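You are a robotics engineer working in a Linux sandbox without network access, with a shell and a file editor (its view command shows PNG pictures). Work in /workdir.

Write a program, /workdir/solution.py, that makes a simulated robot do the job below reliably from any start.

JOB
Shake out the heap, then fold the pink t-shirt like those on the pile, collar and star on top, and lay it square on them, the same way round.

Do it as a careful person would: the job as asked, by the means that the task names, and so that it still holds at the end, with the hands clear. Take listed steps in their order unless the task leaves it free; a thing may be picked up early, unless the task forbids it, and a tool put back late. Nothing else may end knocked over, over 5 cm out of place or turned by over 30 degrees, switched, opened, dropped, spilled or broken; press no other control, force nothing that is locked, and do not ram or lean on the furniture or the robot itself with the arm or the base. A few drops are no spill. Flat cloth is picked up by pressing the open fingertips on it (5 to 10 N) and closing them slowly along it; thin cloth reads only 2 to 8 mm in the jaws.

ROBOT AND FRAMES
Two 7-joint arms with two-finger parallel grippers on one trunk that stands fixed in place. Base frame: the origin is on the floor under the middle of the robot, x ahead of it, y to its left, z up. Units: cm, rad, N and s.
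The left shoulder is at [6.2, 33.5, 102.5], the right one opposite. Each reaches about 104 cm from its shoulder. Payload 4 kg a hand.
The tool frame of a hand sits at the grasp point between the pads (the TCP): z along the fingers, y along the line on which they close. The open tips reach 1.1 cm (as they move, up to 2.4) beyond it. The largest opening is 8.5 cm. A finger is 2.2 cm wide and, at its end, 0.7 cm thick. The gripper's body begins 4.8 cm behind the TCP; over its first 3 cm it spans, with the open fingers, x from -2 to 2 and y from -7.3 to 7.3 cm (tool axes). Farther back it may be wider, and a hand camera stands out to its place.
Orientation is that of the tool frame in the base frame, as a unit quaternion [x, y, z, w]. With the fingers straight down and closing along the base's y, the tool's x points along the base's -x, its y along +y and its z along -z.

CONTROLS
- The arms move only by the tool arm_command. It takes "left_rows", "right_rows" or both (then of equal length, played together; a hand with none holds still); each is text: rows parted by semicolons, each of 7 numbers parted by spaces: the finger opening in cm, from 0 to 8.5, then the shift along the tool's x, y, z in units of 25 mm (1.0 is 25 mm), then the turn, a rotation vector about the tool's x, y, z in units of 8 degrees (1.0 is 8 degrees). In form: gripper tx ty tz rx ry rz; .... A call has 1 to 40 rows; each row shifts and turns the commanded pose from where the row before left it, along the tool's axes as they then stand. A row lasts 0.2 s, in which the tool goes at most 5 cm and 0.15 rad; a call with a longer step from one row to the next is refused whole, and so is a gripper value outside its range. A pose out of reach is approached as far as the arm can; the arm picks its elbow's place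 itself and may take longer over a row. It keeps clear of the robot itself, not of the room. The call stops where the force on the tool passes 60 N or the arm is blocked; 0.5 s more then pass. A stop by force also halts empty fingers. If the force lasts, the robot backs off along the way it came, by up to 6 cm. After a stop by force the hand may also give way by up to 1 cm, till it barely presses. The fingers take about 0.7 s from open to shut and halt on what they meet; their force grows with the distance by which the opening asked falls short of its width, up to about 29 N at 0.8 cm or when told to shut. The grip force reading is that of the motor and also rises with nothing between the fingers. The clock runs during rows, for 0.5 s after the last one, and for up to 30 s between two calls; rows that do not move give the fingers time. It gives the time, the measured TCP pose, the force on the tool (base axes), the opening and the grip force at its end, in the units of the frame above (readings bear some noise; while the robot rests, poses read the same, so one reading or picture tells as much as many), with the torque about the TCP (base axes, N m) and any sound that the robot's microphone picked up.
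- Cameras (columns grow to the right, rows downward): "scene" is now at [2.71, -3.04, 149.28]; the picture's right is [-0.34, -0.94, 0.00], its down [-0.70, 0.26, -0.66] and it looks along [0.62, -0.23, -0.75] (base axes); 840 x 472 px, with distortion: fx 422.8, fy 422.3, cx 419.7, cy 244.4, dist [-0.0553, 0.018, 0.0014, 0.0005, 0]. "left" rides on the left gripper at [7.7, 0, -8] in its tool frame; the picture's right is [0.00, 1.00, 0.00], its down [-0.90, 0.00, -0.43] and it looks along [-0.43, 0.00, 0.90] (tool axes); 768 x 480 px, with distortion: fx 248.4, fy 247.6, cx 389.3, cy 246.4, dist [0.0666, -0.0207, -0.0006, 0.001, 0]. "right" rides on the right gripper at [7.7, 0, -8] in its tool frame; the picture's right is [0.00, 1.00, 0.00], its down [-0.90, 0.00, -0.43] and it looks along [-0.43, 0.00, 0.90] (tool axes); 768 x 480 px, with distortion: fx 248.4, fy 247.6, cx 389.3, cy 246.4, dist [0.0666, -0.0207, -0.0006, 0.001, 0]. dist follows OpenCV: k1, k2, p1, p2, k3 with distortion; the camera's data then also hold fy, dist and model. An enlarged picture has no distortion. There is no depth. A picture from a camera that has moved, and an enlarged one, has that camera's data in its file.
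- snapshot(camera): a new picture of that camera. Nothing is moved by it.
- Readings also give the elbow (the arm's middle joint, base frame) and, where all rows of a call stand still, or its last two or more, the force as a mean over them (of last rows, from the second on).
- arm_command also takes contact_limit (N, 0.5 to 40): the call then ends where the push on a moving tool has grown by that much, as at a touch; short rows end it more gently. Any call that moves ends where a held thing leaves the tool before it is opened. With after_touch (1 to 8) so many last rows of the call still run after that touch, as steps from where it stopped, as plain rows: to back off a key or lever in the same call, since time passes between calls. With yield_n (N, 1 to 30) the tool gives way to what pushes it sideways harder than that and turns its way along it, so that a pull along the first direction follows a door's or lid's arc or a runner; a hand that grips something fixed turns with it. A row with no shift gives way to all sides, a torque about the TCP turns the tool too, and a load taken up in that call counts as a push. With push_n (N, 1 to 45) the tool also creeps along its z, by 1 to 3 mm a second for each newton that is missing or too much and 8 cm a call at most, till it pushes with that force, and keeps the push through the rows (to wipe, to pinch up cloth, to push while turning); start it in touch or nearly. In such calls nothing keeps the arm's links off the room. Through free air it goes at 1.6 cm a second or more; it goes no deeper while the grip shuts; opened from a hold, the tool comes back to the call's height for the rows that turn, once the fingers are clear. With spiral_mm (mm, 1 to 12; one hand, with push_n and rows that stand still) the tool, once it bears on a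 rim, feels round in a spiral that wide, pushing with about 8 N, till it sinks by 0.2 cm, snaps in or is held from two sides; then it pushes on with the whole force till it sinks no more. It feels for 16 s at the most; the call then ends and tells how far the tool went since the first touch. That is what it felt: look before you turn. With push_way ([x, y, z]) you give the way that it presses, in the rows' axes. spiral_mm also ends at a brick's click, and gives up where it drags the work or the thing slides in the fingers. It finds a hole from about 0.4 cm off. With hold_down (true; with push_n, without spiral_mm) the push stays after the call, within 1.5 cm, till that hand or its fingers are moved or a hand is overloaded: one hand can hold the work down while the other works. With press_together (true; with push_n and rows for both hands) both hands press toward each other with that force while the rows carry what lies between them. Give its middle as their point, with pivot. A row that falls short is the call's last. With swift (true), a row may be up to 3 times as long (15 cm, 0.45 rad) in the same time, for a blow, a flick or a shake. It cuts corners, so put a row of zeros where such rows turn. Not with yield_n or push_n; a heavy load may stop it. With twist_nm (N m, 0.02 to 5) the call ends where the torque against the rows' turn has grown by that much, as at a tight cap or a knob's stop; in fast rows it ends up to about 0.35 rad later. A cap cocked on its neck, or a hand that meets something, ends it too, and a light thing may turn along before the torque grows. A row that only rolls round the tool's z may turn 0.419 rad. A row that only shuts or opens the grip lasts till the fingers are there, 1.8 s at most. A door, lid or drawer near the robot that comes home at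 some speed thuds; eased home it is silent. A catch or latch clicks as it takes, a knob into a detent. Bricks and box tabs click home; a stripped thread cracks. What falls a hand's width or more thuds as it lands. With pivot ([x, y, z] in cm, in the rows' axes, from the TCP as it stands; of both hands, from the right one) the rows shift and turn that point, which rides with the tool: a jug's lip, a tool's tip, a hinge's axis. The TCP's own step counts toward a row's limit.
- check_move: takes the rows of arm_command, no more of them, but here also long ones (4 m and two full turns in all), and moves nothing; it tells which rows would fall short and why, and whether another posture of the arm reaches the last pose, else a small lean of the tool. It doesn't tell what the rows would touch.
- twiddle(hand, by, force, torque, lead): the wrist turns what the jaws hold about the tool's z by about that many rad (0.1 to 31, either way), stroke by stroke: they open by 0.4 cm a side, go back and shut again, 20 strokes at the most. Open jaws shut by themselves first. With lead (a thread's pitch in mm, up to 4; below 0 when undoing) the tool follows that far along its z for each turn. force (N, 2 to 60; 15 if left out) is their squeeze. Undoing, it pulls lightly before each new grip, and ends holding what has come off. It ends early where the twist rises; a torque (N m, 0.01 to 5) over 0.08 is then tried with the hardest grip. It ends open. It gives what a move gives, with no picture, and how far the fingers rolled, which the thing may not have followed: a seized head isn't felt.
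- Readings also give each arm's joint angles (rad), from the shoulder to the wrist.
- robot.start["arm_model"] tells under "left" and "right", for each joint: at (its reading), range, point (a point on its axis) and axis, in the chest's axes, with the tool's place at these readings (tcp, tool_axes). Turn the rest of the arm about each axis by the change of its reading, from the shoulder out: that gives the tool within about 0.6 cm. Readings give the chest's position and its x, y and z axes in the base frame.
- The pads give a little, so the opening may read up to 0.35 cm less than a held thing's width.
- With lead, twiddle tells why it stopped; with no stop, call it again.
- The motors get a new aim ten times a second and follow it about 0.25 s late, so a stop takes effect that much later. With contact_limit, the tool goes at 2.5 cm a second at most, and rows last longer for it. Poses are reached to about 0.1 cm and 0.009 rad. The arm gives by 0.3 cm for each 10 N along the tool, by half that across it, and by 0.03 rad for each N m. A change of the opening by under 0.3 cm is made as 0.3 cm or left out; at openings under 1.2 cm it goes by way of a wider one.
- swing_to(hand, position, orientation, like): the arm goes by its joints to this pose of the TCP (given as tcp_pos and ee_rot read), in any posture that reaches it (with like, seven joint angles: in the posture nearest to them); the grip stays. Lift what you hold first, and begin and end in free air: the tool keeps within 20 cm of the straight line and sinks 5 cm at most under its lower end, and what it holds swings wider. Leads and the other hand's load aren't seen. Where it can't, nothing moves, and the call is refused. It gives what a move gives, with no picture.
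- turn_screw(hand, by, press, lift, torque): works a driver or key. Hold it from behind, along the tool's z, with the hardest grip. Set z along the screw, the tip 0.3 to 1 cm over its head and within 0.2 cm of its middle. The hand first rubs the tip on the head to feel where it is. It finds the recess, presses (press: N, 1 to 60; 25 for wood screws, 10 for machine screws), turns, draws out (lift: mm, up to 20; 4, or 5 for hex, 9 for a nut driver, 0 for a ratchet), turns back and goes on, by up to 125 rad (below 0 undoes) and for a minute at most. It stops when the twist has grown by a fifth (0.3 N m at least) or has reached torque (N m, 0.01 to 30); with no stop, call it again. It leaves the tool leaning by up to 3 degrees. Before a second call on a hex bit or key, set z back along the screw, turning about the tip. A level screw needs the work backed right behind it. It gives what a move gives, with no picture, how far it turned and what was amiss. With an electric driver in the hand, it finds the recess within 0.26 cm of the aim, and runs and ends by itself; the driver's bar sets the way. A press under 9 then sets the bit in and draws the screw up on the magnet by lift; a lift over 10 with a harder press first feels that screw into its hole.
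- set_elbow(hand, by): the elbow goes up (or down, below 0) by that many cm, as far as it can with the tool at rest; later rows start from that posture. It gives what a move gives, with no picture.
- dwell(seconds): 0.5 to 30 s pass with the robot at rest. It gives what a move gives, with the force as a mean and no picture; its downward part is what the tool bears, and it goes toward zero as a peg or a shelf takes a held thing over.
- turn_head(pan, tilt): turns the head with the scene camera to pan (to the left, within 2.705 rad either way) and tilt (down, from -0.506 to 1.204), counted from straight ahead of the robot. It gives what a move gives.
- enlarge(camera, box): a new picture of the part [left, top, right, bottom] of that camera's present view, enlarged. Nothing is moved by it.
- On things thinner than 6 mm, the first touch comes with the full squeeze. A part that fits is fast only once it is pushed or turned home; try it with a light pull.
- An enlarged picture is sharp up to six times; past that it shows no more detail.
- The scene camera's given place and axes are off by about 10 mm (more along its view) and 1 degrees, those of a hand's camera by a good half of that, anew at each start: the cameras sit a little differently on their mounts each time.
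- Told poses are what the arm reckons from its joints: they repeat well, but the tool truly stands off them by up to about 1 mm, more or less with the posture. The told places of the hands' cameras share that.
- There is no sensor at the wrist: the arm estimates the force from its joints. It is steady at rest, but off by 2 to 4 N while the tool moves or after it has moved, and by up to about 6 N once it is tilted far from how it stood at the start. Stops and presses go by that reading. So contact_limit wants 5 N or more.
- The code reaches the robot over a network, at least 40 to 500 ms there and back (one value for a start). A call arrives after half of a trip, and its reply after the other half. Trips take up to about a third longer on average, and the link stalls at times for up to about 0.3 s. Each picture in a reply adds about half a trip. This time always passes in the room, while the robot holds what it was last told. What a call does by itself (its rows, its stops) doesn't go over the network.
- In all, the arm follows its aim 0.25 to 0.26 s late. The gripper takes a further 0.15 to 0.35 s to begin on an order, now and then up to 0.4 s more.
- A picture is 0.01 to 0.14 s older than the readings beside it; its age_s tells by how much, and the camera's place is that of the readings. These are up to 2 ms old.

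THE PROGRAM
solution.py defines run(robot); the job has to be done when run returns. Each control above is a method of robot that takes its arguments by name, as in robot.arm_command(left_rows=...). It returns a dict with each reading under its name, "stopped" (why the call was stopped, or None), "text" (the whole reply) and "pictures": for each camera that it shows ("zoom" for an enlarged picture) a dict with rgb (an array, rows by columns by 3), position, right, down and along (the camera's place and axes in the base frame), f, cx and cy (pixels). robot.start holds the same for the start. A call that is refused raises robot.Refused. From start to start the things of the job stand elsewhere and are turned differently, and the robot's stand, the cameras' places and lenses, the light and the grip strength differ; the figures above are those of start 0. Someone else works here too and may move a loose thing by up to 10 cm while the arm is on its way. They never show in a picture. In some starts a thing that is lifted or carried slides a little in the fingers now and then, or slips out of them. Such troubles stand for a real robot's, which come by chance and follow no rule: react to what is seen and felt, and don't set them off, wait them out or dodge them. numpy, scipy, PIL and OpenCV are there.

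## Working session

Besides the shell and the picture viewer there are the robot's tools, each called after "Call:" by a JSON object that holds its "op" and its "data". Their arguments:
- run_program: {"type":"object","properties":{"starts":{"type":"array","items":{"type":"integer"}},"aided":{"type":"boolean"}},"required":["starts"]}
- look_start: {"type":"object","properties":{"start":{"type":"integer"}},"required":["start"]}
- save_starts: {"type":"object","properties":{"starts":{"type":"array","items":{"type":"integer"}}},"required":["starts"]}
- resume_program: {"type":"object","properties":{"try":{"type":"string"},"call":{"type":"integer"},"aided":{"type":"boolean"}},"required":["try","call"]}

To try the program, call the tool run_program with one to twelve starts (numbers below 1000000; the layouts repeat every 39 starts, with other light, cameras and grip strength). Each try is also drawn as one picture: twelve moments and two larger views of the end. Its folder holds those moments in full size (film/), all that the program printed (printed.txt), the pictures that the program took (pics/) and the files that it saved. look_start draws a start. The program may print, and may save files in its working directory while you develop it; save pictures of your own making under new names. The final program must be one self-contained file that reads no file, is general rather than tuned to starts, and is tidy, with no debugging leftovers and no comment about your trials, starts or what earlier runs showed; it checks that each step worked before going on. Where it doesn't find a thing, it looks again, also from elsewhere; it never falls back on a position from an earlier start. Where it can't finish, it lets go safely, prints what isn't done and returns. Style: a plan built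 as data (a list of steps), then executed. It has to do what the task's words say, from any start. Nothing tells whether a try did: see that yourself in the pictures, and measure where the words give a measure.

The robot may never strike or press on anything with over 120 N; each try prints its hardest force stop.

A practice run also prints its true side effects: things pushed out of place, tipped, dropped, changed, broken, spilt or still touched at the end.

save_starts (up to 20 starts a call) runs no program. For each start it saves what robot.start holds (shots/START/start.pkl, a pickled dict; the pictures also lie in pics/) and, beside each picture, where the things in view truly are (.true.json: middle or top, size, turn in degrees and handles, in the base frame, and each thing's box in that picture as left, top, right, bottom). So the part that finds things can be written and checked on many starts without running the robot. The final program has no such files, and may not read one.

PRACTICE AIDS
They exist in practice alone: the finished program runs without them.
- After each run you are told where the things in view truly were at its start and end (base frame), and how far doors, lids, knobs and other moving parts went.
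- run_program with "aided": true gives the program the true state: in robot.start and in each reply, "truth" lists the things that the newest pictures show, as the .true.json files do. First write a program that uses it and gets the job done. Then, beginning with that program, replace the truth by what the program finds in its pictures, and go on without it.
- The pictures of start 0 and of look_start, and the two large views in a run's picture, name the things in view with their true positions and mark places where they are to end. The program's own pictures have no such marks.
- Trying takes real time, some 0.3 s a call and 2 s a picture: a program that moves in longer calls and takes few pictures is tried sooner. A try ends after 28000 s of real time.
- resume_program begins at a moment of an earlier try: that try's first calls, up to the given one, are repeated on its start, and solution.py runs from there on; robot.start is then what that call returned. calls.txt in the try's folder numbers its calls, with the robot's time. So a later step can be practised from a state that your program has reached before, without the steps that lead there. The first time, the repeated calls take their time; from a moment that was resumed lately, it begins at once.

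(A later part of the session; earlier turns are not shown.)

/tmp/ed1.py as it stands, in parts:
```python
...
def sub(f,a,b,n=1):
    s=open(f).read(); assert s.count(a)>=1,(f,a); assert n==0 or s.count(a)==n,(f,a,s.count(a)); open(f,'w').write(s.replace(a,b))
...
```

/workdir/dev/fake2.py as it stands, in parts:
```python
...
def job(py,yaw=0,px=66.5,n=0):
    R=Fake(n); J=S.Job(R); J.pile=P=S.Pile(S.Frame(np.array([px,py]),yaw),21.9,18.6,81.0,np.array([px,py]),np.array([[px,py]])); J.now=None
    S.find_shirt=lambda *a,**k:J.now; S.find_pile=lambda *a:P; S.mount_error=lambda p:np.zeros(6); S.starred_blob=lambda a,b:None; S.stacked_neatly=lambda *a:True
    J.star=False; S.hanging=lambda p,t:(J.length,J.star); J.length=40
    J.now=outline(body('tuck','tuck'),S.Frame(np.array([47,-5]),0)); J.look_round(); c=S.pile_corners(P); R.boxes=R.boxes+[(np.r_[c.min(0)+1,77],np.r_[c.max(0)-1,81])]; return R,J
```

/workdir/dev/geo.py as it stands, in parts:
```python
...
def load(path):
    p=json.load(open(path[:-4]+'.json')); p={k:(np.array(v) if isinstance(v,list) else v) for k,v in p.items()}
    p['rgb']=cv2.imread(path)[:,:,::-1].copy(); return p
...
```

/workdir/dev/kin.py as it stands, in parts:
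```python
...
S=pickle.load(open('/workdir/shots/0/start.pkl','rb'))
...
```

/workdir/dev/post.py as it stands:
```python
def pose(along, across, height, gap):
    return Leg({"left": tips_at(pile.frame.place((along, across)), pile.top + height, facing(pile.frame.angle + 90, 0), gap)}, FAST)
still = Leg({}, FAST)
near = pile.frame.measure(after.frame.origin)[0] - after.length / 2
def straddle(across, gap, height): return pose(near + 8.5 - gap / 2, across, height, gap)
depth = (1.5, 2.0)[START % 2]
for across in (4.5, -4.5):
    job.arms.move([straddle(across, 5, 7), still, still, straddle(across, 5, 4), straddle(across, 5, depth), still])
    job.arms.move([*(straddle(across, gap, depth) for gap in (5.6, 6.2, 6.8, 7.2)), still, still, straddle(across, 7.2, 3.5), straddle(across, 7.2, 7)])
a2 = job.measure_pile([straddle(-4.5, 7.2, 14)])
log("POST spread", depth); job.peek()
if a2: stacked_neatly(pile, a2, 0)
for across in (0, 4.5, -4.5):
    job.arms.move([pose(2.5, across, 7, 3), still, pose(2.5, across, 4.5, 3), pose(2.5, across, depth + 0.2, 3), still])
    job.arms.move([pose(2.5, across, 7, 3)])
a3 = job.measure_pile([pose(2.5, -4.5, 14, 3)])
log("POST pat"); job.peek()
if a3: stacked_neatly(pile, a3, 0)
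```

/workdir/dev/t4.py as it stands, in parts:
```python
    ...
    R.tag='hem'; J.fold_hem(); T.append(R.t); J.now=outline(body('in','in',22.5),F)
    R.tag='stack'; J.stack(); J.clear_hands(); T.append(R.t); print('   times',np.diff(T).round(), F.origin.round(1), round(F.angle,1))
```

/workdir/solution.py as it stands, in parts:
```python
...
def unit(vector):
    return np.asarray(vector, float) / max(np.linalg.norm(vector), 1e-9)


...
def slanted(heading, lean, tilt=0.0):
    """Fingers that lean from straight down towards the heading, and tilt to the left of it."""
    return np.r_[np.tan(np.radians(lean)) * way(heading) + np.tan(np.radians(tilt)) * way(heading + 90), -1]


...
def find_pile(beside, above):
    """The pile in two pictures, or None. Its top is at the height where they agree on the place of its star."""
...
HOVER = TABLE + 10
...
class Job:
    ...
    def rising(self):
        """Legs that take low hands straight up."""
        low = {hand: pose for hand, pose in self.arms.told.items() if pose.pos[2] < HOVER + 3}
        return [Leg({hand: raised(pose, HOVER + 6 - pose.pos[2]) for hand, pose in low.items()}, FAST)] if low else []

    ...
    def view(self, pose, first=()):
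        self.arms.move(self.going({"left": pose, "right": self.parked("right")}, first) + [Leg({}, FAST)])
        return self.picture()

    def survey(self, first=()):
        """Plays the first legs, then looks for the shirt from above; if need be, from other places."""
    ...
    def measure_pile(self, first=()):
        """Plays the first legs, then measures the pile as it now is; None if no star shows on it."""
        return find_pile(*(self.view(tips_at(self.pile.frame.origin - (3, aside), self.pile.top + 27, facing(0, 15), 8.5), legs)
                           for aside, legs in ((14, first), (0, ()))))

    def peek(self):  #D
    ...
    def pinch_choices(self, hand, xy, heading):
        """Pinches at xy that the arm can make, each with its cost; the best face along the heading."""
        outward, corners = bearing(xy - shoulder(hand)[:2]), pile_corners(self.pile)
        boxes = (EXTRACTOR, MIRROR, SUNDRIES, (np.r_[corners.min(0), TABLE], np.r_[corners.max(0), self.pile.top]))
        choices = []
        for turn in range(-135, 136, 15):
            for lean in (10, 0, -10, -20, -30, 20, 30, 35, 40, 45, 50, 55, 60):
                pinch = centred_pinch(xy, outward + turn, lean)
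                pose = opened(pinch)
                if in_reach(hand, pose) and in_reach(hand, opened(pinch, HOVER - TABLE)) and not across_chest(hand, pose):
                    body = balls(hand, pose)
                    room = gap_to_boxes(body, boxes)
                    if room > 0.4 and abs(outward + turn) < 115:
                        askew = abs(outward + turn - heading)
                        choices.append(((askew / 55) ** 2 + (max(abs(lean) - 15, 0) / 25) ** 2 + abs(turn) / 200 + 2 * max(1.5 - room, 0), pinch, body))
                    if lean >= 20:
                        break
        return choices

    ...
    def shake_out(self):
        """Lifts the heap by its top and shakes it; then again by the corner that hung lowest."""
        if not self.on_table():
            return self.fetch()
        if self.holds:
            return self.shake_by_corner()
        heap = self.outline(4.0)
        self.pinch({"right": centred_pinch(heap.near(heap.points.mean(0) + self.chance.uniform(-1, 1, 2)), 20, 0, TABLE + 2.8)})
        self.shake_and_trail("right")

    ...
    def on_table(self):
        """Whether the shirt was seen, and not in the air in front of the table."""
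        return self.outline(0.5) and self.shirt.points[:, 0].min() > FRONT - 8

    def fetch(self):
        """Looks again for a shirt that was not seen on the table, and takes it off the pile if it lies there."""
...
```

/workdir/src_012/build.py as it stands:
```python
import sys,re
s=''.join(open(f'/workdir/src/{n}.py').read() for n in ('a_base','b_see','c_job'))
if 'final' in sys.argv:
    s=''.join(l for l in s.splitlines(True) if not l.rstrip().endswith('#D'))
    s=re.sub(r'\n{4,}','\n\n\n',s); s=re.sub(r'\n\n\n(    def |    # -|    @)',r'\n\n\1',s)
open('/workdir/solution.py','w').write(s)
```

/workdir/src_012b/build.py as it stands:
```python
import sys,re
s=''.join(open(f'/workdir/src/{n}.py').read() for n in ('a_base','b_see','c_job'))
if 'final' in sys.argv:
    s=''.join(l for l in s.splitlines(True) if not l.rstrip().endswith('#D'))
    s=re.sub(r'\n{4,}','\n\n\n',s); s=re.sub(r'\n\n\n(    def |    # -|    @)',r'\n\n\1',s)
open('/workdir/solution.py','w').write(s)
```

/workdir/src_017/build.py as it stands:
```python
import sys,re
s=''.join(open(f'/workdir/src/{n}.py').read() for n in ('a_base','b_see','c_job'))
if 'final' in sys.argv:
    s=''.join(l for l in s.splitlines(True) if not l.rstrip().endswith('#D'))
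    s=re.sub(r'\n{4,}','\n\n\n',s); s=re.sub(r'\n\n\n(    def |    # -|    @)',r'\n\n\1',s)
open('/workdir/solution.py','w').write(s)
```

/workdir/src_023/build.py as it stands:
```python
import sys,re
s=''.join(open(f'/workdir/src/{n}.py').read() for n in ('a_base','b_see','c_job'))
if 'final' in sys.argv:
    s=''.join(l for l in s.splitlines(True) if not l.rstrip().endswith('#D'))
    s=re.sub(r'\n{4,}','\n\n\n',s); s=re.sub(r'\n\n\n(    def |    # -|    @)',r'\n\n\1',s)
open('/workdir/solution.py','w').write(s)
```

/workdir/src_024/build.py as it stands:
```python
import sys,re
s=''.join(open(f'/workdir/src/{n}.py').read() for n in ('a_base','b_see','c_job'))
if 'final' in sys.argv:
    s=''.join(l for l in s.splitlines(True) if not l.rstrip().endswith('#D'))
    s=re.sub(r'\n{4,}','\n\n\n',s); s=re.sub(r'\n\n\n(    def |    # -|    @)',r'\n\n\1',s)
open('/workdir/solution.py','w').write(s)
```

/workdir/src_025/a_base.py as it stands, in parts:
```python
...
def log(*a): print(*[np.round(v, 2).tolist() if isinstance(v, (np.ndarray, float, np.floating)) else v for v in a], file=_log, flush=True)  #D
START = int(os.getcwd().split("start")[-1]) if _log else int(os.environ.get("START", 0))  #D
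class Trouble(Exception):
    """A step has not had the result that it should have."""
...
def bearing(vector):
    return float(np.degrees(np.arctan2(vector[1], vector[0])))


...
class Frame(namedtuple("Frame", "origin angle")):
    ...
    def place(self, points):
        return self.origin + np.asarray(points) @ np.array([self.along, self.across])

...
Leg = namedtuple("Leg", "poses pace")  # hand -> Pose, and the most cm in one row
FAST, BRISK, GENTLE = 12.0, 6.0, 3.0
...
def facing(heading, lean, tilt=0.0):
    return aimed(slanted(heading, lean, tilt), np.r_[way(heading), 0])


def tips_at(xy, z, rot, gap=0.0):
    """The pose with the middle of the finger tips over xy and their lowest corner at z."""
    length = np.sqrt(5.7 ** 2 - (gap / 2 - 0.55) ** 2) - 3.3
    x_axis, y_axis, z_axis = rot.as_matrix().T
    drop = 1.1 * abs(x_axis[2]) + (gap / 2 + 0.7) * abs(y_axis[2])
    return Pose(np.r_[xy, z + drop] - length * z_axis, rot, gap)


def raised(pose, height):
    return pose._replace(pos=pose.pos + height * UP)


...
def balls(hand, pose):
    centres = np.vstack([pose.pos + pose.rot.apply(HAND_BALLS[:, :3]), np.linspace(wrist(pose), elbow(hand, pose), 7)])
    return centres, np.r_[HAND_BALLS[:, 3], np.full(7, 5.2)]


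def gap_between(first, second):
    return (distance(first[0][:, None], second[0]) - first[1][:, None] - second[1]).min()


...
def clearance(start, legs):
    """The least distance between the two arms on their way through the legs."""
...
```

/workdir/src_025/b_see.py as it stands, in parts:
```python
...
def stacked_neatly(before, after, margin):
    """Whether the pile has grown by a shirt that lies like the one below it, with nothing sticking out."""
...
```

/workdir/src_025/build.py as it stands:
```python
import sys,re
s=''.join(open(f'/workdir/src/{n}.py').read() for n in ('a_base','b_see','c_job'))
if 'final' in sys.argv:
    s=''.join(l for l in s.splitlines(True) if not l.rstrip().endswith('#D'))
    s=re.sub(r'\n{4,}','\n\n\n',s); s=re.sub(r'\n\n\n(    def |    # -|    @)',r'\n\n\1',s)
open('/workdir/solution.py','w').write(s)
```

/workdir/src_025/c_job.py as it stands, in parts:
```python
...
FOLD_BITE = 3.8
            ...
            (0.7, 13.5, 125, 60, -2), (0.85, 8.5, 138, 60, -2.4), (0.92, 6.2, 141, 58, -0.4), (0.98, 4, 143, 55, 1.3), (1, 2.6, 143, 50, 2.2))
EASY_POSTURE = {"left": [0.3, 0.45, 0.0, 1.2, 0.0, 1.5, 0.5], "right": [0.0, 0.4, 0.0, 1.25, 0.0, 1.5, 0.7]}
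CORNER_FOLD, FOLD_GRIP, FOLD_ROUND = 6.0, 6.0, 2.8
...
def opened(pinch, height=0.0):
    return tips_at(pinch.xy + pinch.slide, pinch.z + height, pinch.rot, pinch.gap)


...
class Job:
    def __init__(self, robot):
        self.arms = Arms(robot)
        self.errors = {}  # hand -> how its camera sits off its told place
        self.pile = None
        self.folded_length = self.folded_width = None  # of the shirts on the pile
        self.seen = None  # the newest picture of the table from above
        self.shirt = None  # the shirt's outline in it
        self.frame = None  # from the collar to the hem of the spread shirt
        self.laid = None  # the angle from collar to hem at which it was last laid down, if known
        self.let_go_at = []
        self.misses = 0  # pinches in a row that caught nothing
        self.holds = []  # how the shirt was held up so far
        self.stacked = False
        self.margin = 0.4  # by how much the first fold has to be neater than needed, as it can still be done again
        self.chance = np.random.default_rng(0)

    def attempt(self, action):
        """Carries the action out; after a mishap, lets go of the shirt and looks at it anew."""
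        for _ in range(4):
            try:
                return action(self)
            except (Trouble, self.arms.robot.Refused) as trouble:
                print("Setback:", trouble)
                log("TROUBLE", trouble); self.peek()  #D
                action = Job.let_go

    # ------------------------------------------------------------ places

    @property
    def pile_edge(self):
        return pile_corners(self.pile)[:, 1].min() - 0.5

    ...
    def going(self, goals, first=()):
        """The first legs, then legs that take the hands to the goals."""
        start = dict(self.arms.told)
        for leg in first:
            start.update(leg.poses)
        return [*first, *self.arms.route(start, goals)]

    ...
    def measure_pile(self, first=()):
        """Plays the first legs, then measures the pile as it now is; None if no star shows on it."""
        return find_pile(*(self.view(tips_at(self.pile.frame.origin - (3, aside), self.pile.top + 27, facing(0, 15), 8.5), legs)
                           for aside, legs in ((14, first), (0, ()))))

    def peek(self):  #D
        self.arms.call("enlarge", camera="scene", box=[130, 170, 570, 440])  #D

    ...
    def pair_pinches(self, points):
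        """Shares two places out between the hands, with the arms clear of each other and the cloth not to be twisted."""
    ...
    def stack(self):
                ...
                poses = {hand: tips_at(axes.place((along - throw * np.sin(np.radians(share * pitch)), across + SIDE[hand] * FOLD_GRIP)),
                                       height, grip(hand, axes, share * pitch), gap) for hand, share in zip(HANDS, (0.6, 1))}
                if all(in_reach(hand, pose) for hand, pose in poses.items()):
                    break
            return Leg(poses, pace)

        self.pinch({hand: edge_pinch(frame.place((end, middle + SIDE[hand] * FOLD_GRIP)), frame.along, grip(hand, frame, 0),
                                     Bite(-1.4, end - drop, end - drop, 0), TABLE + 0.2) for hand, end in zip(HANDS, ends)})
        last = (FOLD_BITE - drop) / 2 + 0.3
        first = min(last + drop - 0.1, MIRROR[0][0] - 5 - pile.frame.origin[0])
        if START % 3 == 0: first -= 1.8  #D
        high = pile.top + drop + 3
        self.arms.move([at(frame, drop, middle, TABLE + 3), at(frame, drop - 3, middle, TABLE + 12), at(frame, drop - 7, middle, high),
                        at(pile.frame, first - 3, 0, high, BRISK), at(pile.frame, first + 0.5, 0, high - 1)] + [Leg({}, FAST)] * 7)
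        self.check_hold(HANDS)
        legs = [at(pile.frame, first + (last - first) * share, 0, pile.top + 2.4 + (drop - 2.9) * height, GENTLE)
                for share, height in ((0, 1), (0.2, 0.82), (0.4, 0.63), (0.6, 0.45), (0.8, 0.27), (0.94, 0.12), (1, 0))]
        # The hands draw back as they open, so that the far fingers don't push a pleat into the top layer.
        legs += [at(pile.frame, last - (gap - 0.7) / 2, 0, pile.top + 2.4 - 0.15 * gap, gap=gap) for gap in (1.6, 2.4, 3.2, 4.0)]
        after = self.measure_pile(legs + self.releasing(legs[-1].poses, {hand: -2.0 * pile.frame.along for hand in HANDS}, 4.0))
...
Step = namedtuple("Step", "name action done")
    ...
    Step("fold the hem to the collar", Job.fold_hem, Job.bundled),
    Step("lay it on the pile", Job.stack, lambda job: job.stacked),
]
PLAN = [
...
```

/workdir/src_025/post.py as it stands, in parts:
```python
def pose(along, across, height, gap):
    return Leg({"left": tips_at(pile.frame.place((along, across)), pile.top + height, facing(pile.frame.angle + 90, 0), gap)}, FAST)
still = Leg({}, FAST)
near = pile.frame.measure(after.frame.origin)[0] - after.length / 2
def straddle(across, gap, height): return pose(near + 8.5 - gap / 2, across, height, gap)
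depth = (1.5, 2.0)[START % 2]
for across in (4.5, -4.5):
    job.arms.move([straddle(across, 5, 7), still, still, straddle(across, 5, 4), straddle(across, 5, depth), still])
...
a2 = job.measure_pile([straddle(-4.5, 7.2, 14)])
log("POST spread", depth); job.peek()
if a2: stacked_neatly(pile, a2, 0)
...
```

```bash
cd /workdir; for s in 96 101 102 104; do echo == $s; tac runs/025_start$s/log.txt | sed '/STACKED/q' | tac | grep '^#' | cut -c1-110; done
```

```text
== 96
#96 t=250.4 n=10 real=19  l:[60.0, 38.21, 84.68] g5.04 F[0.4, 0.3, 2.0] q[1.154, -0.993]
#97 t=252.6 n=8 real=61  l:[58.86, 38.03, 89.58] g7.2 F[-0.1, -0.3, -0.2] q[1.222, -1.028]
#98 t=254.3 n=6 real=17  l:[60.59, 29.18, 84.6] g5.0 F[-0.1, -1.3, 1.9] q[1.164, -1.157]
#99 t=257.2 n=8 real=40  l:[59.45, 29.07, 89.37] g7.2 F[-0.3, 0.7, 0.3] q[1.244, -1.178]
#100 t=259.3 n=7 real=2  l:[62.78, 19.86, 109.17] g8.51 F[-0.6, 1.0, -0.2] q[1.306, -0.354] r:[49.53, -45.24, 
#102 t=260.6 n=3 real=2  l:[62.77, 33.94, 109.2] g8.51 F[-0.8, 0.6, -0.9] q[1.26, -0.056] r:[49.56, -45.18, 11
#105 t=263.4 n=9 real=16  l:[68.55, 34.22, 85.03] g2.96 F[0.8, -0.6, 0.4] q[1.358, -1.185]
#106 t=264.1 n=1 real=12  l:[68.52, 34.18, 90.19] g2.96 F[0.5, -0.9, -0.1] q[1.454, -1.223]
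#107 t=265.7 n=5 real=15  l:[68.26, 38.64, 85.03] g2.96 F[0.4, 0.2, 0.5] q[1.353, -1.115]
#108 t=266.4 n=1 real=12  l:[68.2, 38.71, 90.31] g2.96 F[-0.4, 0.5, 0.4] q[1.463, -1.141]
#109 t=268.0 n=5 real=14  l:[68.85, 29.66, 84.97] g2.96 F[1.0, 0.1, 1.3] q[1.368, -1.26]
#110 t=268.9 n=1 real=12  l:[68.84, 29.73, 90.3] g2.96 F[0.0, -0.8, 0.0] q[1.47, -1.299]
#111 t=271.0 n=7 real=4  l:[62.78, 19.85, 109.09] g8.51 F[-0.5, 0.5, 0.1] q[1.293, -0.358] r:[49.49, -45.26, 1
#113 t=272.4 n=3 real=1  l:[62.83, 33.92, 109.26] g8.51 F[0.4, 0.6, -0.8] q[1.251, -0.059] r:[49.52, -45.22, 1
#116 t=274.0 n=2 real=2  l:[49.78, 35.32, 111.39] g8.51 F[-0.2, 0.6, 0.5] q[1.129, 0.517] r:[49.5, -45.24, 111
== 101
#140 t=392.2 n=9 real=6  l:[61.83, 41.47, 85.07] g5.04 F[1.2, -1.0, 3.4] q[1.147, -0.85]
#141 t=394.4 n=8 real=15  l:[60.82, 41.52, 89.54] g7.24 F[0.9, -0.4, -0.9] q[1.215, -0.869]
#142 t=396.2 n=6 real=6  l:[60.69, 32.56, 84.97] g5.04 F[1.5, 0.0, 1.7] q[1.108, -0.984]
#143 t=398.4 n=8 real=15  l:[59.51, 32.62, 89.51] g7.21 F[1.1, 0.0, 1.3] q[1.178, -1.011]
#144 t=400.5 n=6 real=3  l:[63.43, 22.16, 109.18] g8.53 F[0.8, 0.1, -1.3] q[1.288, -0.117] r:[49.39, -45.29, 1
#146 t=402.6 n=3 real=2  l:[63.24, 36.03, 109.25] g8.53 F[1.2, -0.7, 0.4] q[1.272, 0.166] r:[49.4, -45.32, 111
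#149 t=405.8 n=8 real=6  l:[69.04, 35.82, 85.53] g3.04 F[-0.8, -1.5, 1.5] q[1.36, -0.993]
#150 t=407.3 n=1 real=7  l:[69.05, 35.86, 90.24] g3.04 F[2.6, -0.5, 0.5] q[1.463, -1.014]
#151 t=408.9 n=5 real=4  l:[69.62, 40.39, 85.44] g3.04 F[0.3, 0.3, 1.9] q[1.379, -0.941]
#152 t=409.9 n=1 real=5  l:[69.62, 40.32, 90.26] g3.04 F[1.8, -0.8, 1.7] q[1.475, -0.976]
#153 t=411.5 n=5 real=5  l:[68.4, 31.46, 85.39] g3.04 F[0.8, -0.5, 1.9] q[1.34, -1.049]
#154 t=412.4 n=1 real=5  l:[68.45, 31.45, 90.25] g3.04 F[0.9, 0.1, 2.1] q[1.443, -1.075]
#155 t=414.5 n=6 real=2  l:[63.38, 22.05, 109.08] g8.48 F[2.9, -0.8, 0.4] q[1.283, -0.262] r:[49.42, -45.34, 1
#157 t=416.6 n=3 real=2  l:[63.23, 36.03, 109.19] g8.48 F[1.7, -1.9, 0.2] q[1.257, 0.033] r:[49.41, -45.34, 11
#160 t=419.0 n=2 real=2  l:[49.47, 35.34, 111.49] g8.48 F[2.7, -0.4, -0.4] q[1.134, 0.538] r:[49.34, -45.4, 11
== 102
#229 t=546.3 n=9 real=9  l:[61.01, 30.88, 84.39] g5.05 F[0.8, 0.2, 8.2] q[1.127, -1.07]
#230 t=548.5 n=8 real=21  l:[59.79, 30.86, 89.02] g7.2 F[0.6, -1.1, -1.2] q[1.208, -1.103]
#231 t=550.4 n=6 real=10  l:[60.67, 21.92, 84.33] g5.05 F[-0.9, 0.8, 7.9] q[1.152, -1.237]
#232 t=552.6 n=8 real=21  l:[59.38, 21.94, 88.94] g7.08 F[-0.8, 0.4, -1.3] q[1.234, -1.258]
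#233 t=554.7 n=6 real=3  l:[62.78, 12.14, 108.66] g8.47 F[-0.1, -0.8, 1.1] q[1.347, -0.475] r:[49.58, -45.26, 
#235 t=556.8 n=3 real=2  l:[62.78, 26.02, 108.64] g8.47 F[-0.1, -1.3, 1.1] q[1.262, -0.209] r:[49.59, -45.27, 
#238 t=559.8 n=8 real=8  l:[68.47, 26.01, 84.52] g3.05 F[0.8, -0.9, 2.4] q[1.335, -1.237]
#239 t=560.6 n=1 real=6  l:[68.45, 26.03, 89.66] g3.05 F[0.3, -0.2, 0.5] q[1.435, -1.274]
#240 t=562.2 n=5 real=11  l:[68.71, 30.55, 84.77] g3.05 F[0.3, -0.6, 7.3] q[1.332, -1.166]
#241 t=563.8 n=1 real=11  l:[68.67, 30.55, 89.69] g3.05 F[0.5, 0.6, -0.1] q[1.431, -1.201]
#242 t=565.4 n=5 real=9  l:[68.33, 21.58, 84.67] g3.05 F[-2.3, 1.2, 5.7] q[1.349, -1.319]
#243 t=566.4 n=1 real=8  l:[68.24, 21.56, 89.59] g3.05 F[1.2, -1.2, -0.6] q[1.443, -1.353]
#244 t=568.5 n=6 real=3  l:[62.65, 12.12, 108.61] g8.53 F[-0.3, 0.4, 0.7] q[1.342, -0.489] r:[49.53, -45.25, 1
#246 t=569.9 n=3 real=2  l:[62.7, 26.17, 108.67] g8.53 F[-0.1, -2.4, 0.6] q[1.255, -0.22] r:[49.56, -45.2, 111
#249 t=572.7 n=2 real=2  l:[49.71, 35.24, 111.41] g8.53 F[0.2, -0.6, 0.5] q[1.136, 0.522] r:[49.54, -45.25, 11
== 104
#101 t=266.6 n=9 real=10  l:[61.11, 32.41, 84.54] g4.99 F[1.2, -0.9, 1.9] q[1.171, -1.063]
#102 t=268.9 n=8 real=51  l:[59.96, 32.37, 89.45] g7.15 F[0.6, -0.6, -1.3] q[1.251, -1.082]
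#103 t=270.8 n=6 real=32  l:[61.17, 23.42, 84.49] g4.99 F[0.9, -0.8, 2.2] q[1.196, -1.227]
#104 t=273.2 n=8 real=45  l:[60.08, 23.33, 89.49] g7.29 F[0.6, 0.1, 0.3] q[1.271, -1.26]
#105 t=275.4 n=6 real=5  l:[63.5, 13.64, 109.0] g8.51 F[-0.6, -0.2, 0.4] q[1.367, -0.457] r:[49.54, -45.33, 11
#107 t=277.2 n=3 real=1  l:[63.35, 27.61, 109.19] g8.51 F[0.7, -1.1, -0.1] q[1.281, -0.19] r:[49.55, -45.33, 1
#110 t=280.6 n=8 real=17  l:[69.07, 27.92, 84.97] g3.04 F[-0.1, 0.3, 2.0] q[1.365, -1.264]
#111 t=281.6 n=1 real=17  l:[69.01, 27.95, 90.13] g3.04 F[0.8, -1.3, -1.3] q[1.468, -1.3]
#112 t=283.3 n=5 real=17  l:[68.98, 32.48, 85.0] g3.04 F[0.3, -1.1, 2.0] q[1.353, -1.19]
#113 t=284.2 n=1 real=16  l:[68.99, 32.32, 90.17] g3.04 F[-0.6, -0.2, -1.5] q[1.457, -1.229]
#114 t=285.9 n=5 real=14  l:[69.07, 23.43, 84.95] g3.04 F[0.5, -0.8, 1.8] q[1.375, -1.349]
#115 t=287.6 n=1 real=19  l:[69.07, 23.38, 90.07] g3.04 F[0.6, -0.9, 0.8] q[1.478, -1.386]
#116 t=289.9 n=6 real=3  l:[63.5, 13.64, 109.03] g8.51 F[0.1, -0.2, 0.9] q[1.361, -0.468] r:[49.57, -45.36, 11
#118 t=291.7 n=3 real=2  l:[63.34, 27.68, 109.1] g8.51 F[0.3, -1.4, 0.7] q[1.276, -0.201] r:[49.59, -45.36, 11
#121 t=294.8 n=2 real=2  l:[49.51, 35.4, 111.67] g8.51 F[0.4, -1.3, -0.1] q[1.147, 0.501] r:[49.57, -45.36, 11
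```

```bash
cd /workdir; python - <<'E'
import glob,pickle,json,numpy as np
xs=[]
for f in sorted(glob.glob('shots/*/pics/*.true.json')):
    T=json.load(open(f)); T=T if isinstance(T,list) else T.get('things',T)
    for q in T:
        if q['name']=='make-up mirror': xs.append(json.dumps({k:v for k,v in q.items() if k!='box'}))
print(len(xs)); print(*sorted(set(xs))[:5],sep='\n')
E
for s in 100 104 106 101 97; do grep -A9 "STEP lay it" runs/025_start$s/log.txt | grep "n=2[0-9]" | head -1 | cut -c1-200; done
```

```text
0

#97 t=281.3 n=23 real=99  l:[75.27, 38.08, 104.16] g0.7 F[0.6, -1.3, -1.1] q[1.283, -0.962] r:[76.78, 23.04, 103.06] g0.7 F[-2.3, 0.7, 0.2] q[0.754, -1.447]
#95 t=252.0 n=23 real=98  l:[76.69, 34.67, 104.08] g0.71 F[-0.2, -1.9, 0.8] q[1.478, -1.056] r:[76.27, 19.48, 103.28] g0.85 F[-2.5, 2.1, -2.8] q[0.85, -1.682]
#97 t=270.6 n=23 real=88  l:[74.62, 40.92, 104.53] g0.67 F[0.0, -0.2, 0.1] q[1.213, -0.869] r:[76.6, 25.83, 103.47] g0.7 F[-0.9, 0.2, 1.3] q[0.63, -1.318]
#134 t=378.7 n=24 real=81  l:[77.18, 41.63, 104.3] g0.72 F[0.0, -0.6, 0.1] q[1.546, -0.864] r:[74.5, 26.82, 103.33] g0.68 F[0.5, 0.8, -4.3] q[0.675, -2.021]
#86 t=232.1 n=23 real=100  l:[76.58, 36.23, 104.01] g0.84 F[1.5, 0.3, -0.5] q[1.429, -1.005] r:[75.95, 21.49, 103.11] g0.76 F[0.9, -0.2, -0.9] q[0.806, -1.682]
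```

```bash
cd /workdir; grep -l mirror shots/*/*.true.json shots/*/pics/* 2>/dev/null | head -3; python - <<'E'
import glob,json
n=0
for f in sorted(glob.glob('/workdir/shots/*/**/*.true.json',recursive=True)):
    s=open(f).read()
    if 'mirror' in s:
        T=json.loads(s); T=T if isinstance(T,list) else list(T.values())[0]
        print(f,[q for q in T if 'mirror' in q['name']]); n+=1
        if n>2: break
E
ls runs/025_start100/film | head -20
```

```text
00_0s.png
01_24s.png
02_49s.png
03_66s.png
04_80s.png
05_100s.png
06_122s.png
07_144s.png
08_187s.png
09_221s.png
10_281s.png
11_326s.png
```

View /workdir/runs/025_start100/film.png

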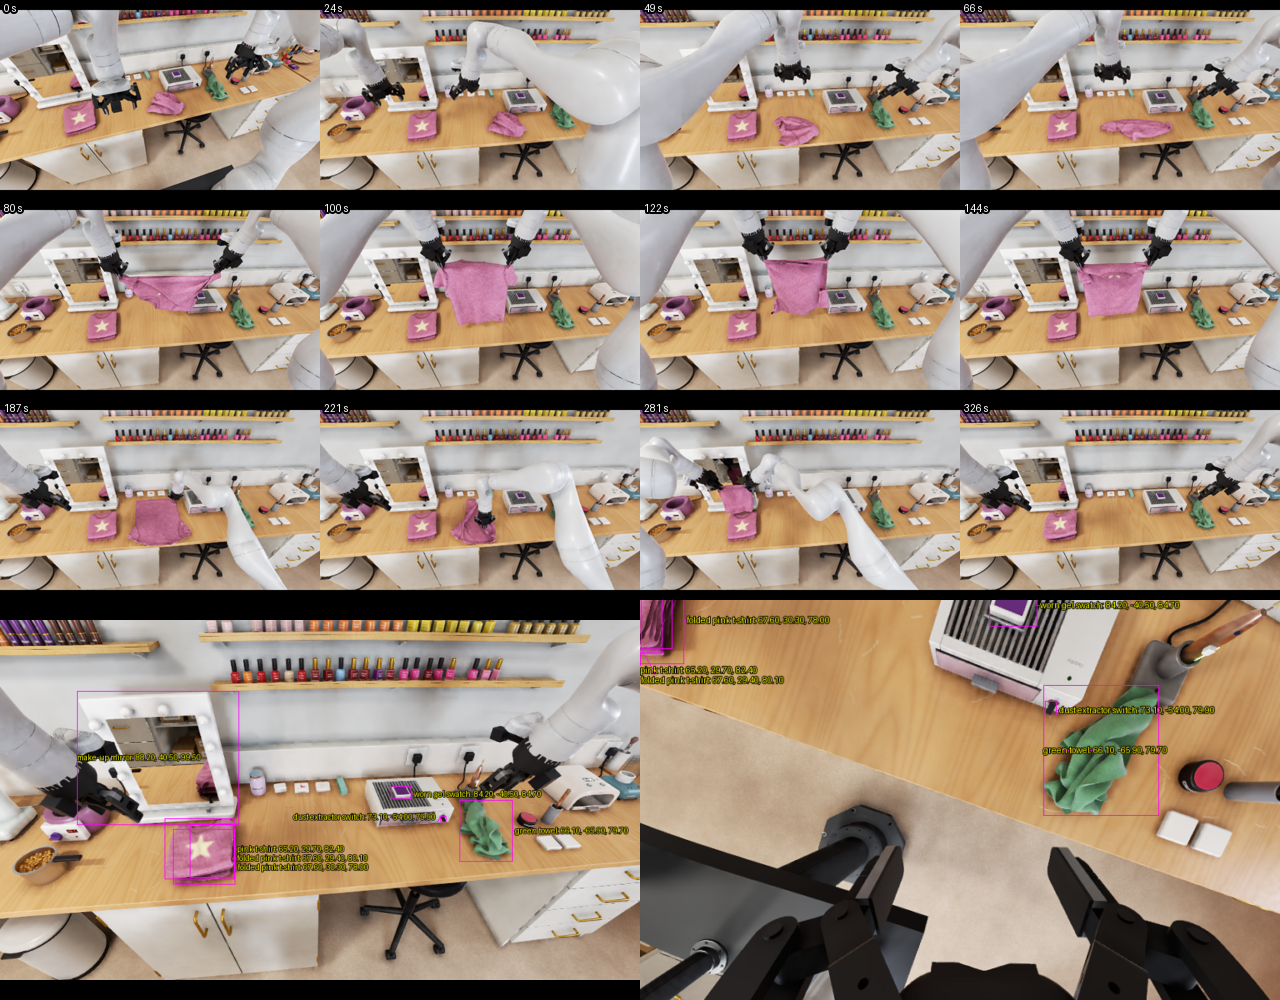

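```bash
cd /workdir; cat /tmp/ed1.py; cat > /tmp/e9.py <<'E'
exec(open('/tmp/ed1.py').read())
sub(C,'''        self.stacked = False
        self.margin = 0.4  # by how much the first fold has to be neater than needed, as it can still be done again
''','''        self.topped = None  # the pile with the shirt on it
        self.neat = False
        self.margin = 0.25  # by how much the first fold has to be neater than needed, as it can still be done again
''')
sub(C,'''        last = (FOLD_BITE - drop) / 2 + 0.3
''','''        last = (FOLD_BITE - drop) / 2 + 0.8
''')
sub(C,'''        if START % 3 == 0: first -= 1.8  #D
''','')
sub(C,'''        self.peek()  #D
        self.stacked = after is not None and stacked_neatly(pile, after, self.margin)
        self.margin = 0.0
        log("STACKED", self.stacked)  #D
        if after is not None and os.path.exists("/workdir/dev/post.py"): exec(open("/workdir/dev/post.py").read(), dict(globals(), job=self, pile=pile, after=after))  #D
        if not self.stacked:
            raise Trouble("the shirt does not lie neatly on the pile")
''','''        if not (after and stacked_neatly(pile, after, -0.5)):
            raise Trouble("the shirt has not landed square on the pile")
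        self.topped = after

    def smooth(self):
        """Strokes the top layer out towards the fold, pats the shirt down and sees how it lies."""
        frame, legs = self.topped.frame, []
        for far, across, gaps in STROKES:
            stops = [*((height, gaps[0]) for height in (7, 7, 7, 7, 4, PRESSED, PRESSED, PRESSED)), *((PRESSED, gap) for gap in gaps),
                     *((height, gaps[-1]) for height in (PRESSED, PRESSED, 3.5, 7))]
            legs += [Leg({"left": tips_at(frame.place((far - gap / 2 - self.topped.length / 2, across)), self.pile.top + height,
                                          facing(frame.angle + 90, 0), gap)}, FAST) for height, gap in stops]
        after = self.measure_pile(legs + [Leg({"left": raised(legs[-1].poses["left"], 7)}, FAST)])
        self.peek()  #D
        self.neat = after is not None and stacked_neatly(self.pile, after, self.margin)
        self.margin = 0.0
        if not self.neat:
            self.topped = None
            raise Trouble("the shirt does not lie neatly on the pile")
''')
sub(C,'''EASY_POSTURE =''','''# The fingers smooth the shirt that high over the pile. Each stroke gives the far finger's distance from the fold and from
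# the middle line, and the gaps: as they widen, the near finger draws the cloth out; a single one is a pat.
PRESSED = 1.7
STROKES = [*((8.5, across, (5, 5.6, 6.2, 6.8, 7.2)) for across in (4.5, -4.5)), *((15.3, across, (3,)) for across in (0, 4.5, -4.5))]
EASY_POSTURE =''')
sub(C,'''    Step("lay it on the pile", Job.stack, lambda job: job.stacked),
''','''    Step("lay it on the pile", Job.stack, lambda job: job.topped is not None),
    Step("smooth it down", Job.smooth, lambda job: job.neat),
''')
E
python /tmp/e9.py; python src/build.py; cd dev; sed -i "s/R.tag='stack'; J.stack(); J.clear_hands()/R.tag='stack'; J.stack(); R.tag='smooth'; J.smooth(); J.clear_hands()/" t4.py; python t4.py | cut -c1-150
python - <<'E'
from fake2 import *
S.log=lambda *a:None
R,J=job(31.7,-5.5,66.5,0)
pts=[np.array([52.2,-21.9]),np.array([78.6,-25.6])]
c,p=J.pair_pinches(pts); print(c,{h:(q.rot.apply([0,0,1]).round(2),round(S.bearing(q.rot.apply([1,0,0])))) for h,q in p.items()})
for z in (0,5,10): print(z,S.gap_between(*(S.balls(h,S.opened(p[h],z)) for h in S.HANDS)))
start=dict(J.arms.told); legs=J.going({h:S.opened(p[h],10) for h in S.HANDS}); print(len(legs),[list(l.poses) for l in legs],S.clearance(start,legs))
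E
```

```text
import re
def sub(f,a,b,n=1):
    s=open(f).read(); assert s.count(a)>=1,(f,a); assert n==0 or s.count(a)==n,(f,a,s.count(a)); open(f,'w').write(s.replace(a,b))
A,B,C=('/workdir/src/'+n+'.py' for n in('a_base','b_see','c_job'))
== 22.5 0 full
   !!! smooth room 0.8 left 16 [59.0, 27.0, 84.0] [0.11, 0.74, 0.01, 1.46, -0.0, 0.94, -1.68]
   times [17. 13. 11. 19. 42.] [ 46.1 -11.7] 8.0
== 39 -8 full
   !!! smooth room 0.8 left 15 [63.0, 44.0, 84.0] [-0.2, 0.82, 0.01, 1.29, -0.01, 1.03, -1.23]
   times [17. 13. 12. 19. 42.] [47.7 -3. ] 0.0
== 39 11 full
   !!! smooth room 0.8 left 16 [61.0, 42.0, 84.0] [-0.16, 0.78, 0.01, 1.37, -0.01, 0.99, -1.59]
   times [17. 13. 12. 19. 42.] [47.7 -3. ] 0.0
== 25 -11 full
   !!! stack room 0.1 left 15 [78.0, 31.0, 105.0] [-0.46, 1.02, -0.85, 0.64, 0.04, 1.35, -1.19]
   !!! stack room 0.2 left 0 [77.0, 31.0, 102.0] [-0.45, 1.04, -0.8, 0.65, 0.02, 1.35, -1.19]
   !!! smooth room 0.8 left 15 [63.0, 31.0, 84.0] [0.04, 0.8, 0.01, 1.32, -0.0, 1.02, -1.42]
   times [17. 13. 11. 19. 41.] [ 46.3 -11. ] 7.1
== 23.4 5 full
   !!! smooth room 0.8 left 16 [60.0, 27.0, 84.0] [0.11, 0.74, 0.01, 1.46, -0.01, 0.95, -1.76]
   times [17. 13. 11. 19. 42.] [ 46.1 -11.7] 8.0
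== 26 7 full
   !!! smooth room 0.8 left 16 [60.0, 30.0, 84.0] [0.07, 0.75, 0.02, 1.43, -0.01, 0.96, -1.74]
   times [17. 13. 11. 19. 42.] [46.7 -9.1] 4.6
== 28 0 full
   !!! smooth room 0.8 left 16 [60.0, 33.0, 84.0] [0.01, 0.74, 0.01, 1.45, -0.01, 0.95, -1.57]
   times [17. 13. 11. 19. 42.] [47.7 -5.5] 0.0
10.298006960841663 {'left': (array([-0.05, -0.5 , -0.87]), 85), 'right': (array([ 0.2 , -0.28, -0.94]), -54)}
0 6.5273777835977596
5 5.890194678264947
10 5.295648643908083
1 [['left', 'right']] 5.29564864390809
```

```bash
cd /workdir; cat > /tmp/e10.py <<'E'
exec(open('/tmp/ed1.py').read())
sub(C,'if pose.pos[2] < HOVER + 3}','if pose.pos[2] < HOVER + 1}')
E
python /tmp/e10.py; python src/build.py final; python -m pyflakes solution.py 2>&1 | head; python - <<'E'
import ast,re,collections
s=open('/workdir/solution.py').read(); t=ast.parse(s)
words=collections.Counter(re.findall(r'[A-Za-z_]\w*',s))
for n in ast.walk(t):
    if isinstance(n,(ast.FunctionDef,ast.ClassDef)) and words[n.name]<2: print('unused def',n.name)
    if isinstance(n,ast.FunctionDef):
        st={x.id for x in ast.walk(n) if isinstance(x,ast.Name) and isinstance(x.ctx,ast.Store)}|{a.arg for a in n.args.args}
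        ld={x.id for x in ast.walk(n) if isinstance(x,ast.Name) and isinstance(x.ctx,ast.Load)}
        if st-ld-{'_','self'}: print('unused local',n.name,st-ld)
for n in t.body:
    if isinstance(n,ast.Assign):
        for x in ast.walk(n):
            if isinstance(x,ast.Name) and isinstance(x.ctx,ast.Store) and words[x.id]<2: print('unused',x.id)
for a in set(re.findall(r'self\.(\w+) =',s)):
    if len(re.findall(r'\.'+a+r'\b(?! =[^=])',s))==0: print('attr',a)
print(len(s.splitlines()),max(map(len,s.splitlines())),sum(len(l)>150 for l in s.splitlines()))
print([w for w in ('log','START','os','time','open','exec','peek') if words[w]])
E
grep -n "\bopen\b\|\btime\b" solution.py | cut -c1-160; tail -50 solution.py
```

```text
python3.13: No module named pyflakes
1267 163 4
['open']
755:        """Presses the open fingers on the cloth and closes them; a hand that is not needed waits in the given pose, or aside."""
776:        """Legs that open the hands where they are, stroke the cloth by the sweeps, and rise."""
954:        """Pinches of the two ends of a trailed shirt, or of two neighbouring corners of a half open one."""
1009:        """Takes the shirt by the best two places that show, and lays it down more open than it was.
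1028:        """Whether the shirt lies open, smooth and face down, with the hem at the back; notes its frame.
1202:        # The hands draw back as they open, so that the far fingers don't push a pleat into the top layer.
        self.neat = after is not None and stacked_neatly(self.pile, after, self.margin)
        self.margin = 0.0
        if not self.neat:
            self.topped = None
            raise Trouble("the shirt does not lie neatly on the pile")

    def clear_hands(self):
        self.arms.move(self.going({hand: self.parked(hand) for hand in HANDS}, self.rising()))

    def hands_clear(self):
        return all(distance(self.arms.measured(hand, 0).pos, self.parked(hand).pos) < 3 for hand in HANDS)


# What a step is called, what it does, and the test that shows it done. A step is repeated till its test is passed.
Step = namedtuple("Step", "name action done")
SPREADING = Step("spread it face down", Job.spread, Job.lies_flat)
FOLDING = [
    Step("turn the right corner in", lambda job: job.fold_corner("right", 1, 0.9), lambda job: job.turned_in(["right"], [])),
    Step("turn the left corner in", lambda job: job.fold_corner("left", -9, 1.5), lambda job: job.turned_in(HANDS, [])),
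    Step("fold the right side in", lambda job: job.fold_side("right", 1.4), lambda job: job.turned_in(HANDS, ["right"])),
    Step("fold the left side in", lambda job: job.fold_side("left", 2.2), lambda job: job.turned_in(HANDS, HANDS)),
    Step("fold the hem to the collar", Job.fold_hem, Job.bundled),
    Step("lay it on the pile", Job.stack, lambda job: job.topped is not None),
    Step("smooth it down", Job.smooth, lambda job: job.neat),
]
PLAN = [
    Step("find the pile and the heap", Job.look_round, lambda job: job.seen is not None),
    Step("shake out the heap", Job.shake_out, Job.shaken_out),
    SPREADING,
    *FOLDING,
    Step("take the hands away", Job.clear_hands, Job.hands_clear),
]


def run(robot):
    job = Job(robot)
    index, tries = 0, 0
    while index < len(PLAN):
        step = PLAN[index]
        if step.done(job):
            index, tries = index + 1, 0
        elif step in FOLDING and tries and (tries >= 3 or not PLAN[index - 1].done(job)):
            index, tries = PLAN.index(SPREADING), 0
        elif tries >= (25 if step is SPREADING else 6) or step is SPREADING and job.arms.reading["time_s"] > TIME_ALLOWED:
            job.attempt(Job.clear_hands)
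            print("Not done:", "; ".join(step.name for step in PLAN[index:]))
            return
        else:
            job.attempt(step.action)
            tries += 1
```

```bash
cd /workdir; cat > /tmp/e11.py <<'E'
exec(open('/tmp/ed1.py').read())
sub(C,'''        if not self.on_table():
            return self.fetch()
        choices = [(-2.9,''','''        self.topped = None
        if not self.on_table():
            return self.fetch()
        choices = [(-2.9,''')
sub(C,'''        return Job''','''        return Job''',0) if 0 else None
E
python /tmp/e11.py; python src/build.py final; awk 'length>150{print FILENAME": "FNR": "$0}' solution.py; cd dev; python t4.py | grep -v room | cut -c1-150; timeout 500 python t7.py 3 6 2>&1 | grep -v '!!!\|Setback' | tail
```

```text
solution.py: 736:                         choices.append(((askew / 55) ** 2 + (max(abs(lean) - 15, 0) / 25) ** 2 + abs(turn) / 200 + 2 * max(1.5 - room, 0), pinch, body))
solution.py: 900:         stops = ((far, length + 2, 25), (far, length, 25), (far - 3, length - 3.5, 25), ((far + near) / 2, length / 2 - 2, 25), (near + 1.5, 2, 5), (near, 0.4, 5))
solution.py: 938:             corners = [self.shirt.corner(frame.place((LENGTH, side * HALF_WIDTH)), unit(-1.2 * frame.along - side * frame.across)) for side in (1, -1)]
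solution.py: 1147:             fingers = {"left": slanted(frame.angle, 28 - 46 * share, -min(tilt, 25 + 120 * share)), "right": slanted(frame.angle, 28 - 28 * share, tilt)}
== 22.5 0 full
   times [17. 13. 11. 19. 42.] [ 46.1 -11.7] 8.0
== 39 -8 full
   times [17. 13. 12. 19. 42.] [47.7 -3. ] 0.0
== 39 11 full
   times [17. 13. 12. 19. 42.] [47.7 -3. ] 0.0
== 25 -11 full
   times [17. 13. 11. 19. 41.] [ 46.3 -11. ] 7.1
== 23.4 5 full
   times [17. 13. 11. 19. 42.] [ 46.1 -11.7] 8.0
== 26 7 full
   times [17. 13. 11. 19. 42.] [46.7 -9.1] 4.6
== 28 0 full
   times [17. 13. 11. 19. 42.] [47.7 -5.5] 0.0
Not done: spread it face down; turn the right corner in; turn the left corner in; fold the right side in; fold the left side in; fold the hem to the collar; lay it on the pile; smooth it down; take the hands away
end 517.8999999999999
Not done: spread it face down; turn the right corner in; turn the left corner in; fold the right side in; fold the left side in; fold the hem to the collar; lay it on the pile; smooth it down; take the hands away
end 418.19999999999993
Not done: spread it face down; turn the right corner in; turn the left corner in; fold the right side in; fold the left side in; fold the hem to the collar; lay it on the pile; smooth it down; take the hands away
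end 523.8999999999999
```

```bash
cd /workdir; cat > /tmp/e12.py <<'E'
exec(open('/tmp/ed1.py').read())
sub(C,'''                        askew = abs(outward + turn - heading)
                        choices.append(((askew / 55) ** 2 + (max(abs(lean) - 15, 0) / 25) ** 2 + abs(turn) / 200 + 2 * max(1.5 - room, 0), pinch, body))
''','''                        awkward = ((outward + turn - heading) / 55) ** 2 + (max(abs(lean) - 15, 0) / 25) ** 2 + abs(turn) / 200
                        choices.append((awkward + 2 * max(1.5 - room, 0), pinch, body))
''')
sub(C,'''(far - 3, length - 3.5, 25), ((far + near) / 2, length / 2 - 2, 25), (near + 1.5, 2, 5), (near, 0.4, 5))''','''(far - 3, length - 3.5, 25),
                 ((far + near) / 2, length / 2 - 2, 25), (near + 1.5, 2, 5), (near, 0.4, 5))''')
sub(C,'''unit(-1.2 * frame.along - side * frame.across)) for side in (1, -1)]''','''unit(-1.2 * frame.along - side * frame.across))
                       for side in (1, -1)]''')
sub(C,'''-min(tilt, 25 + 120 * share)), "right": slanted(''','''-min(tilt, 25 + 120 * share)),
                       "right": slanted(''')
sub(C,'''        """Plays the first legs, then measures the pile as it now is; None if no star shows on it."""
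        return find_pile(*(self.view(tips_at(self.pile.frame.origin - (3, aside), self.pile.top + 27, facing(0, 15), 8.5), legs)
                           for aside, legs in ((14, first), (0, ()))))
''','''        """Plays the first legs, then measures the pile as it now is, if need be from its other side; None if no star shows on it."""
        def view_from(aside, legs=()):
            return self.view(tips_at(self.pile.frame.origin + (-3, aside), self.pile.top + 27, facing(0, 15), 8.5), legs)

        beside, above = view_from(-14, first), view_from(0)
        return find_pile(beside, above) or find_pile(view_from(14), above)
''')
E
python /tmp/e12.py; python src/build.py final; cd dev; python t4.py | grep -v room | cut -c1-150 | tail -4; python - <<'E'
from fake2 import *
for py,px in ((39,68),(22.5,65)):
    R,J=job(py,0,px,0); S.find_pile=lambda *a:None; R.tag='other'; print(J.measure_pile()); J.survey()
E
timeout 500 python t7.py 7 9 2>&1 | grep -v '!!!\|Setback' | tail -4; sed -n 560,680p ../solution.py
```

```text
== 26 7 full
   times [17. 13. 11. 19. 42.] [46.7 -9.1] 4.6
== 28 0 full
   times [17. 13. 11. 19. 42.] [47.7 -5.5] 0.0
None
None
Not done: spread it face down; turn the right corner in; turn the left corner in; fold the right side in; fold the left side in; fold the hem to the collar; lay it on the pile; smooth it down; take the hands away
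end 508.3999999999997
Not done: spread it face down; turn the right corner in; turn the left corner in; fold the right side in; fold the left side in; fold the hem to the collar; lay it on the pile; smooth it down; take the hands away
end 538.1999999999996
            (0.7, 13.5, 125, 60, -2), (0.85, 8.5, 138, 60, -2.4), (0.92, 6.2, 141, 58, -0.4), (0.98, 4, 143, 55, 1.3), (1, 2.6, 143, 50, 2.2))
# The fingers smooth the shirt that high over the pile. Each stroke gives the far finger's distance from the fold and from
# the middle line, and the gaps: as they widen, the near finger draws the cloth out; a single one is a pat.
PRESSED = 1.7
STROKES = [*((8.5, across, (5, 5.6, 6.2, 6.8, 7.2)) for across in (4.5, -4.5)), *((15.3, across, (3,)) for across in (0, 4.5, -4.5))]
EASY_POSTURE = {"left": [0.3, 0.45, 0.0, 1.2, 0.0, 1.5, 0.5], "right": [0.0, 0.4, 0.0, 1.25, 0.0, 1.5, 0.7]}
CORNER_FOLD, FOLD_GRIP, FOLD_ROUND = 6.0, 6.0, 2.8
HIGHEST_COST = 9.0


def centred_pinch(xy, heading, lean, z=TABLE):
    """Both fingers press on the cloth and gather it."""
    lowest_edge = 1.1 * np.cos(np.radians(lean)) * np.clip(lean / 10, -1, 1)
    return Pinch(xy + lowest_edge * way(heading), facing(heading, lean), 4.0, np.zeros(2), z)


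def edge_pinch(edge, outward, rot, bite, z):
    """The inner finger holds the cloth down while the outer one brings the edge in."""
    return Pinch(edge - bite.meet * outward, rot, bite.inner - bite.outer, (bite.meet - (bite.inner + bite.outer) / 2) * outward, z)


def opened(pinch, height=0.0):
    return tips_at(pinch.xy + pinch.slide, pinch.z + height, pinch.rot, pinch.gap)


def arc(count):
    """For a turn of half a circle: the share of the way gone, the share of the height, and the angle."""
    return [((1 - np.cos(angle)) / 2, np.sin(angle), angle) for angle in np.linspace(0, np.pi, count + 1)[1:]]


class Job:
    def __init__(self, robot):
        self.arms = Arms(robot)
        self.errors = {}  # hand -> how its camera sits off its told place
        self.pile = None
        self.folded_length = self.folded_width = None  # of the shirts on the pile
        self.seen = None  # the newest picture of the table from above
        self.shirt = None  # the shirt's outline in it
        self.frame = None  # from the collar to the hem of the spread shirt
        self.laid = None  # the angle from collar to hem at which it was last laid down, if known
        self.let_go_at = []
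        self.misses = 0  # pinches in a row that caught nothing
        self.holds = []  # how the shirt was held up so far
        self.topped = None  # the pile with the shirt on it
        self.neat = False
        self.margin = 0.25  # by how much the first fold has to be neater than needed, as it can still be done again
        self.chance = np.random.default_rng(0)

    def attempt(self, action):
        """Carries the action out; after a mishap, lets go of the shirt and looks at it anew."""
        for _ in range(4):
            try:
                return action(self)
            except (Trouble, self.arms.robot.Refused) as trouble:
                print("Setback:", trouble)
                action = Job.let_go

    # ------------------------------------------------------------ places

    @property
    def pile_edge(self):
        return pile_corners(self.pile)[:, 1].min() - 0.5

    @property
    def middle(self):
        """The y at which the spread shirt has room on both sides."""
        return np.clip((EXTRACTOR[1][1] + self.pile_edge) / 2, EXTRACTOR[1][1] + 24, EXTRACTOR[1][1] + 26.5)

    @property
    def lane(self):
        """The line on which the shirt is spread; it slants where a sleeve would come too close to the pile."""
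        angle = np.clip(1.5 * (self.middle + 23.5 - self.pile_edge), 0, 8)
        return Frame(np.array([HEM_X - angle / 4, self.middle]) - HEM_X * way(angle), angle)

    @property
    def fold(self):
        """How far from the middle line the sides are folded."""
        return self.folded_width / 2 - 0.7

    def parked(self, hand):
        return tips_at((50, -5 + 40 * SIDE[hand]), TABLE + 33, facing(-20 * SIDE[hand], 20), 8.5)

    def rising(self):
        """Legs that take low hands straight up."""
        low = {hand: pose for hand, pose in self.arms.told.items() if pose.pos[2] < HOVER + 1}
        return [Leg({hand: raised(pose, HOVER + 6 - pose.pos[2]) for hand, pose in low.items()}, FAST)] if low else []

    def going(self, goals, first=()):
        """The first legs, then legs that take the hands to the goals."""
        start = dict(self.arms.told)
        for leg in first:
            start.update(leg.poses)
        return [*first, *self.arms.route(start, goals)]

    # ------------------------------------------------------------ looking

    def picture(self, hand="left"):
        return remounted(self.arms.look(hand), self.errors[hand])

    def view(self, pose, first=()):
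        self.arms.move(self.going({"left": pose, "right": self.parked("right")}, first) + [Leg({}, FAST)])
        return self.picture()

    def survey(self, first=()):
        """Plays the first legs, then looks for the shirt from above; if need be, from other places."""
        self.shirt = None
        for spot, heading in (((58, -4), -15), ((56, -12), -40), ((54, 22), 0)):
            self.seen = self.view(tips_at(spot, TABLE + 38, facing(heading, 25), 8.5), first)
            self.follow_pile()
            if self.outline(0.5):
                return
            first = ()

    def follow_pile(self):
        """Measures the pile anew if the survey shows that it has been moved."""
        found = starred_blob(self.seen, self.pile.top)
        if found and 2 < distance(GRID[found[1]].mean(0), self.pile.star) < 14:
            pile = self.measure_pile()
            if pile and abs(pile.top - self.pile.top) < 1:
                self.pile = pile
```

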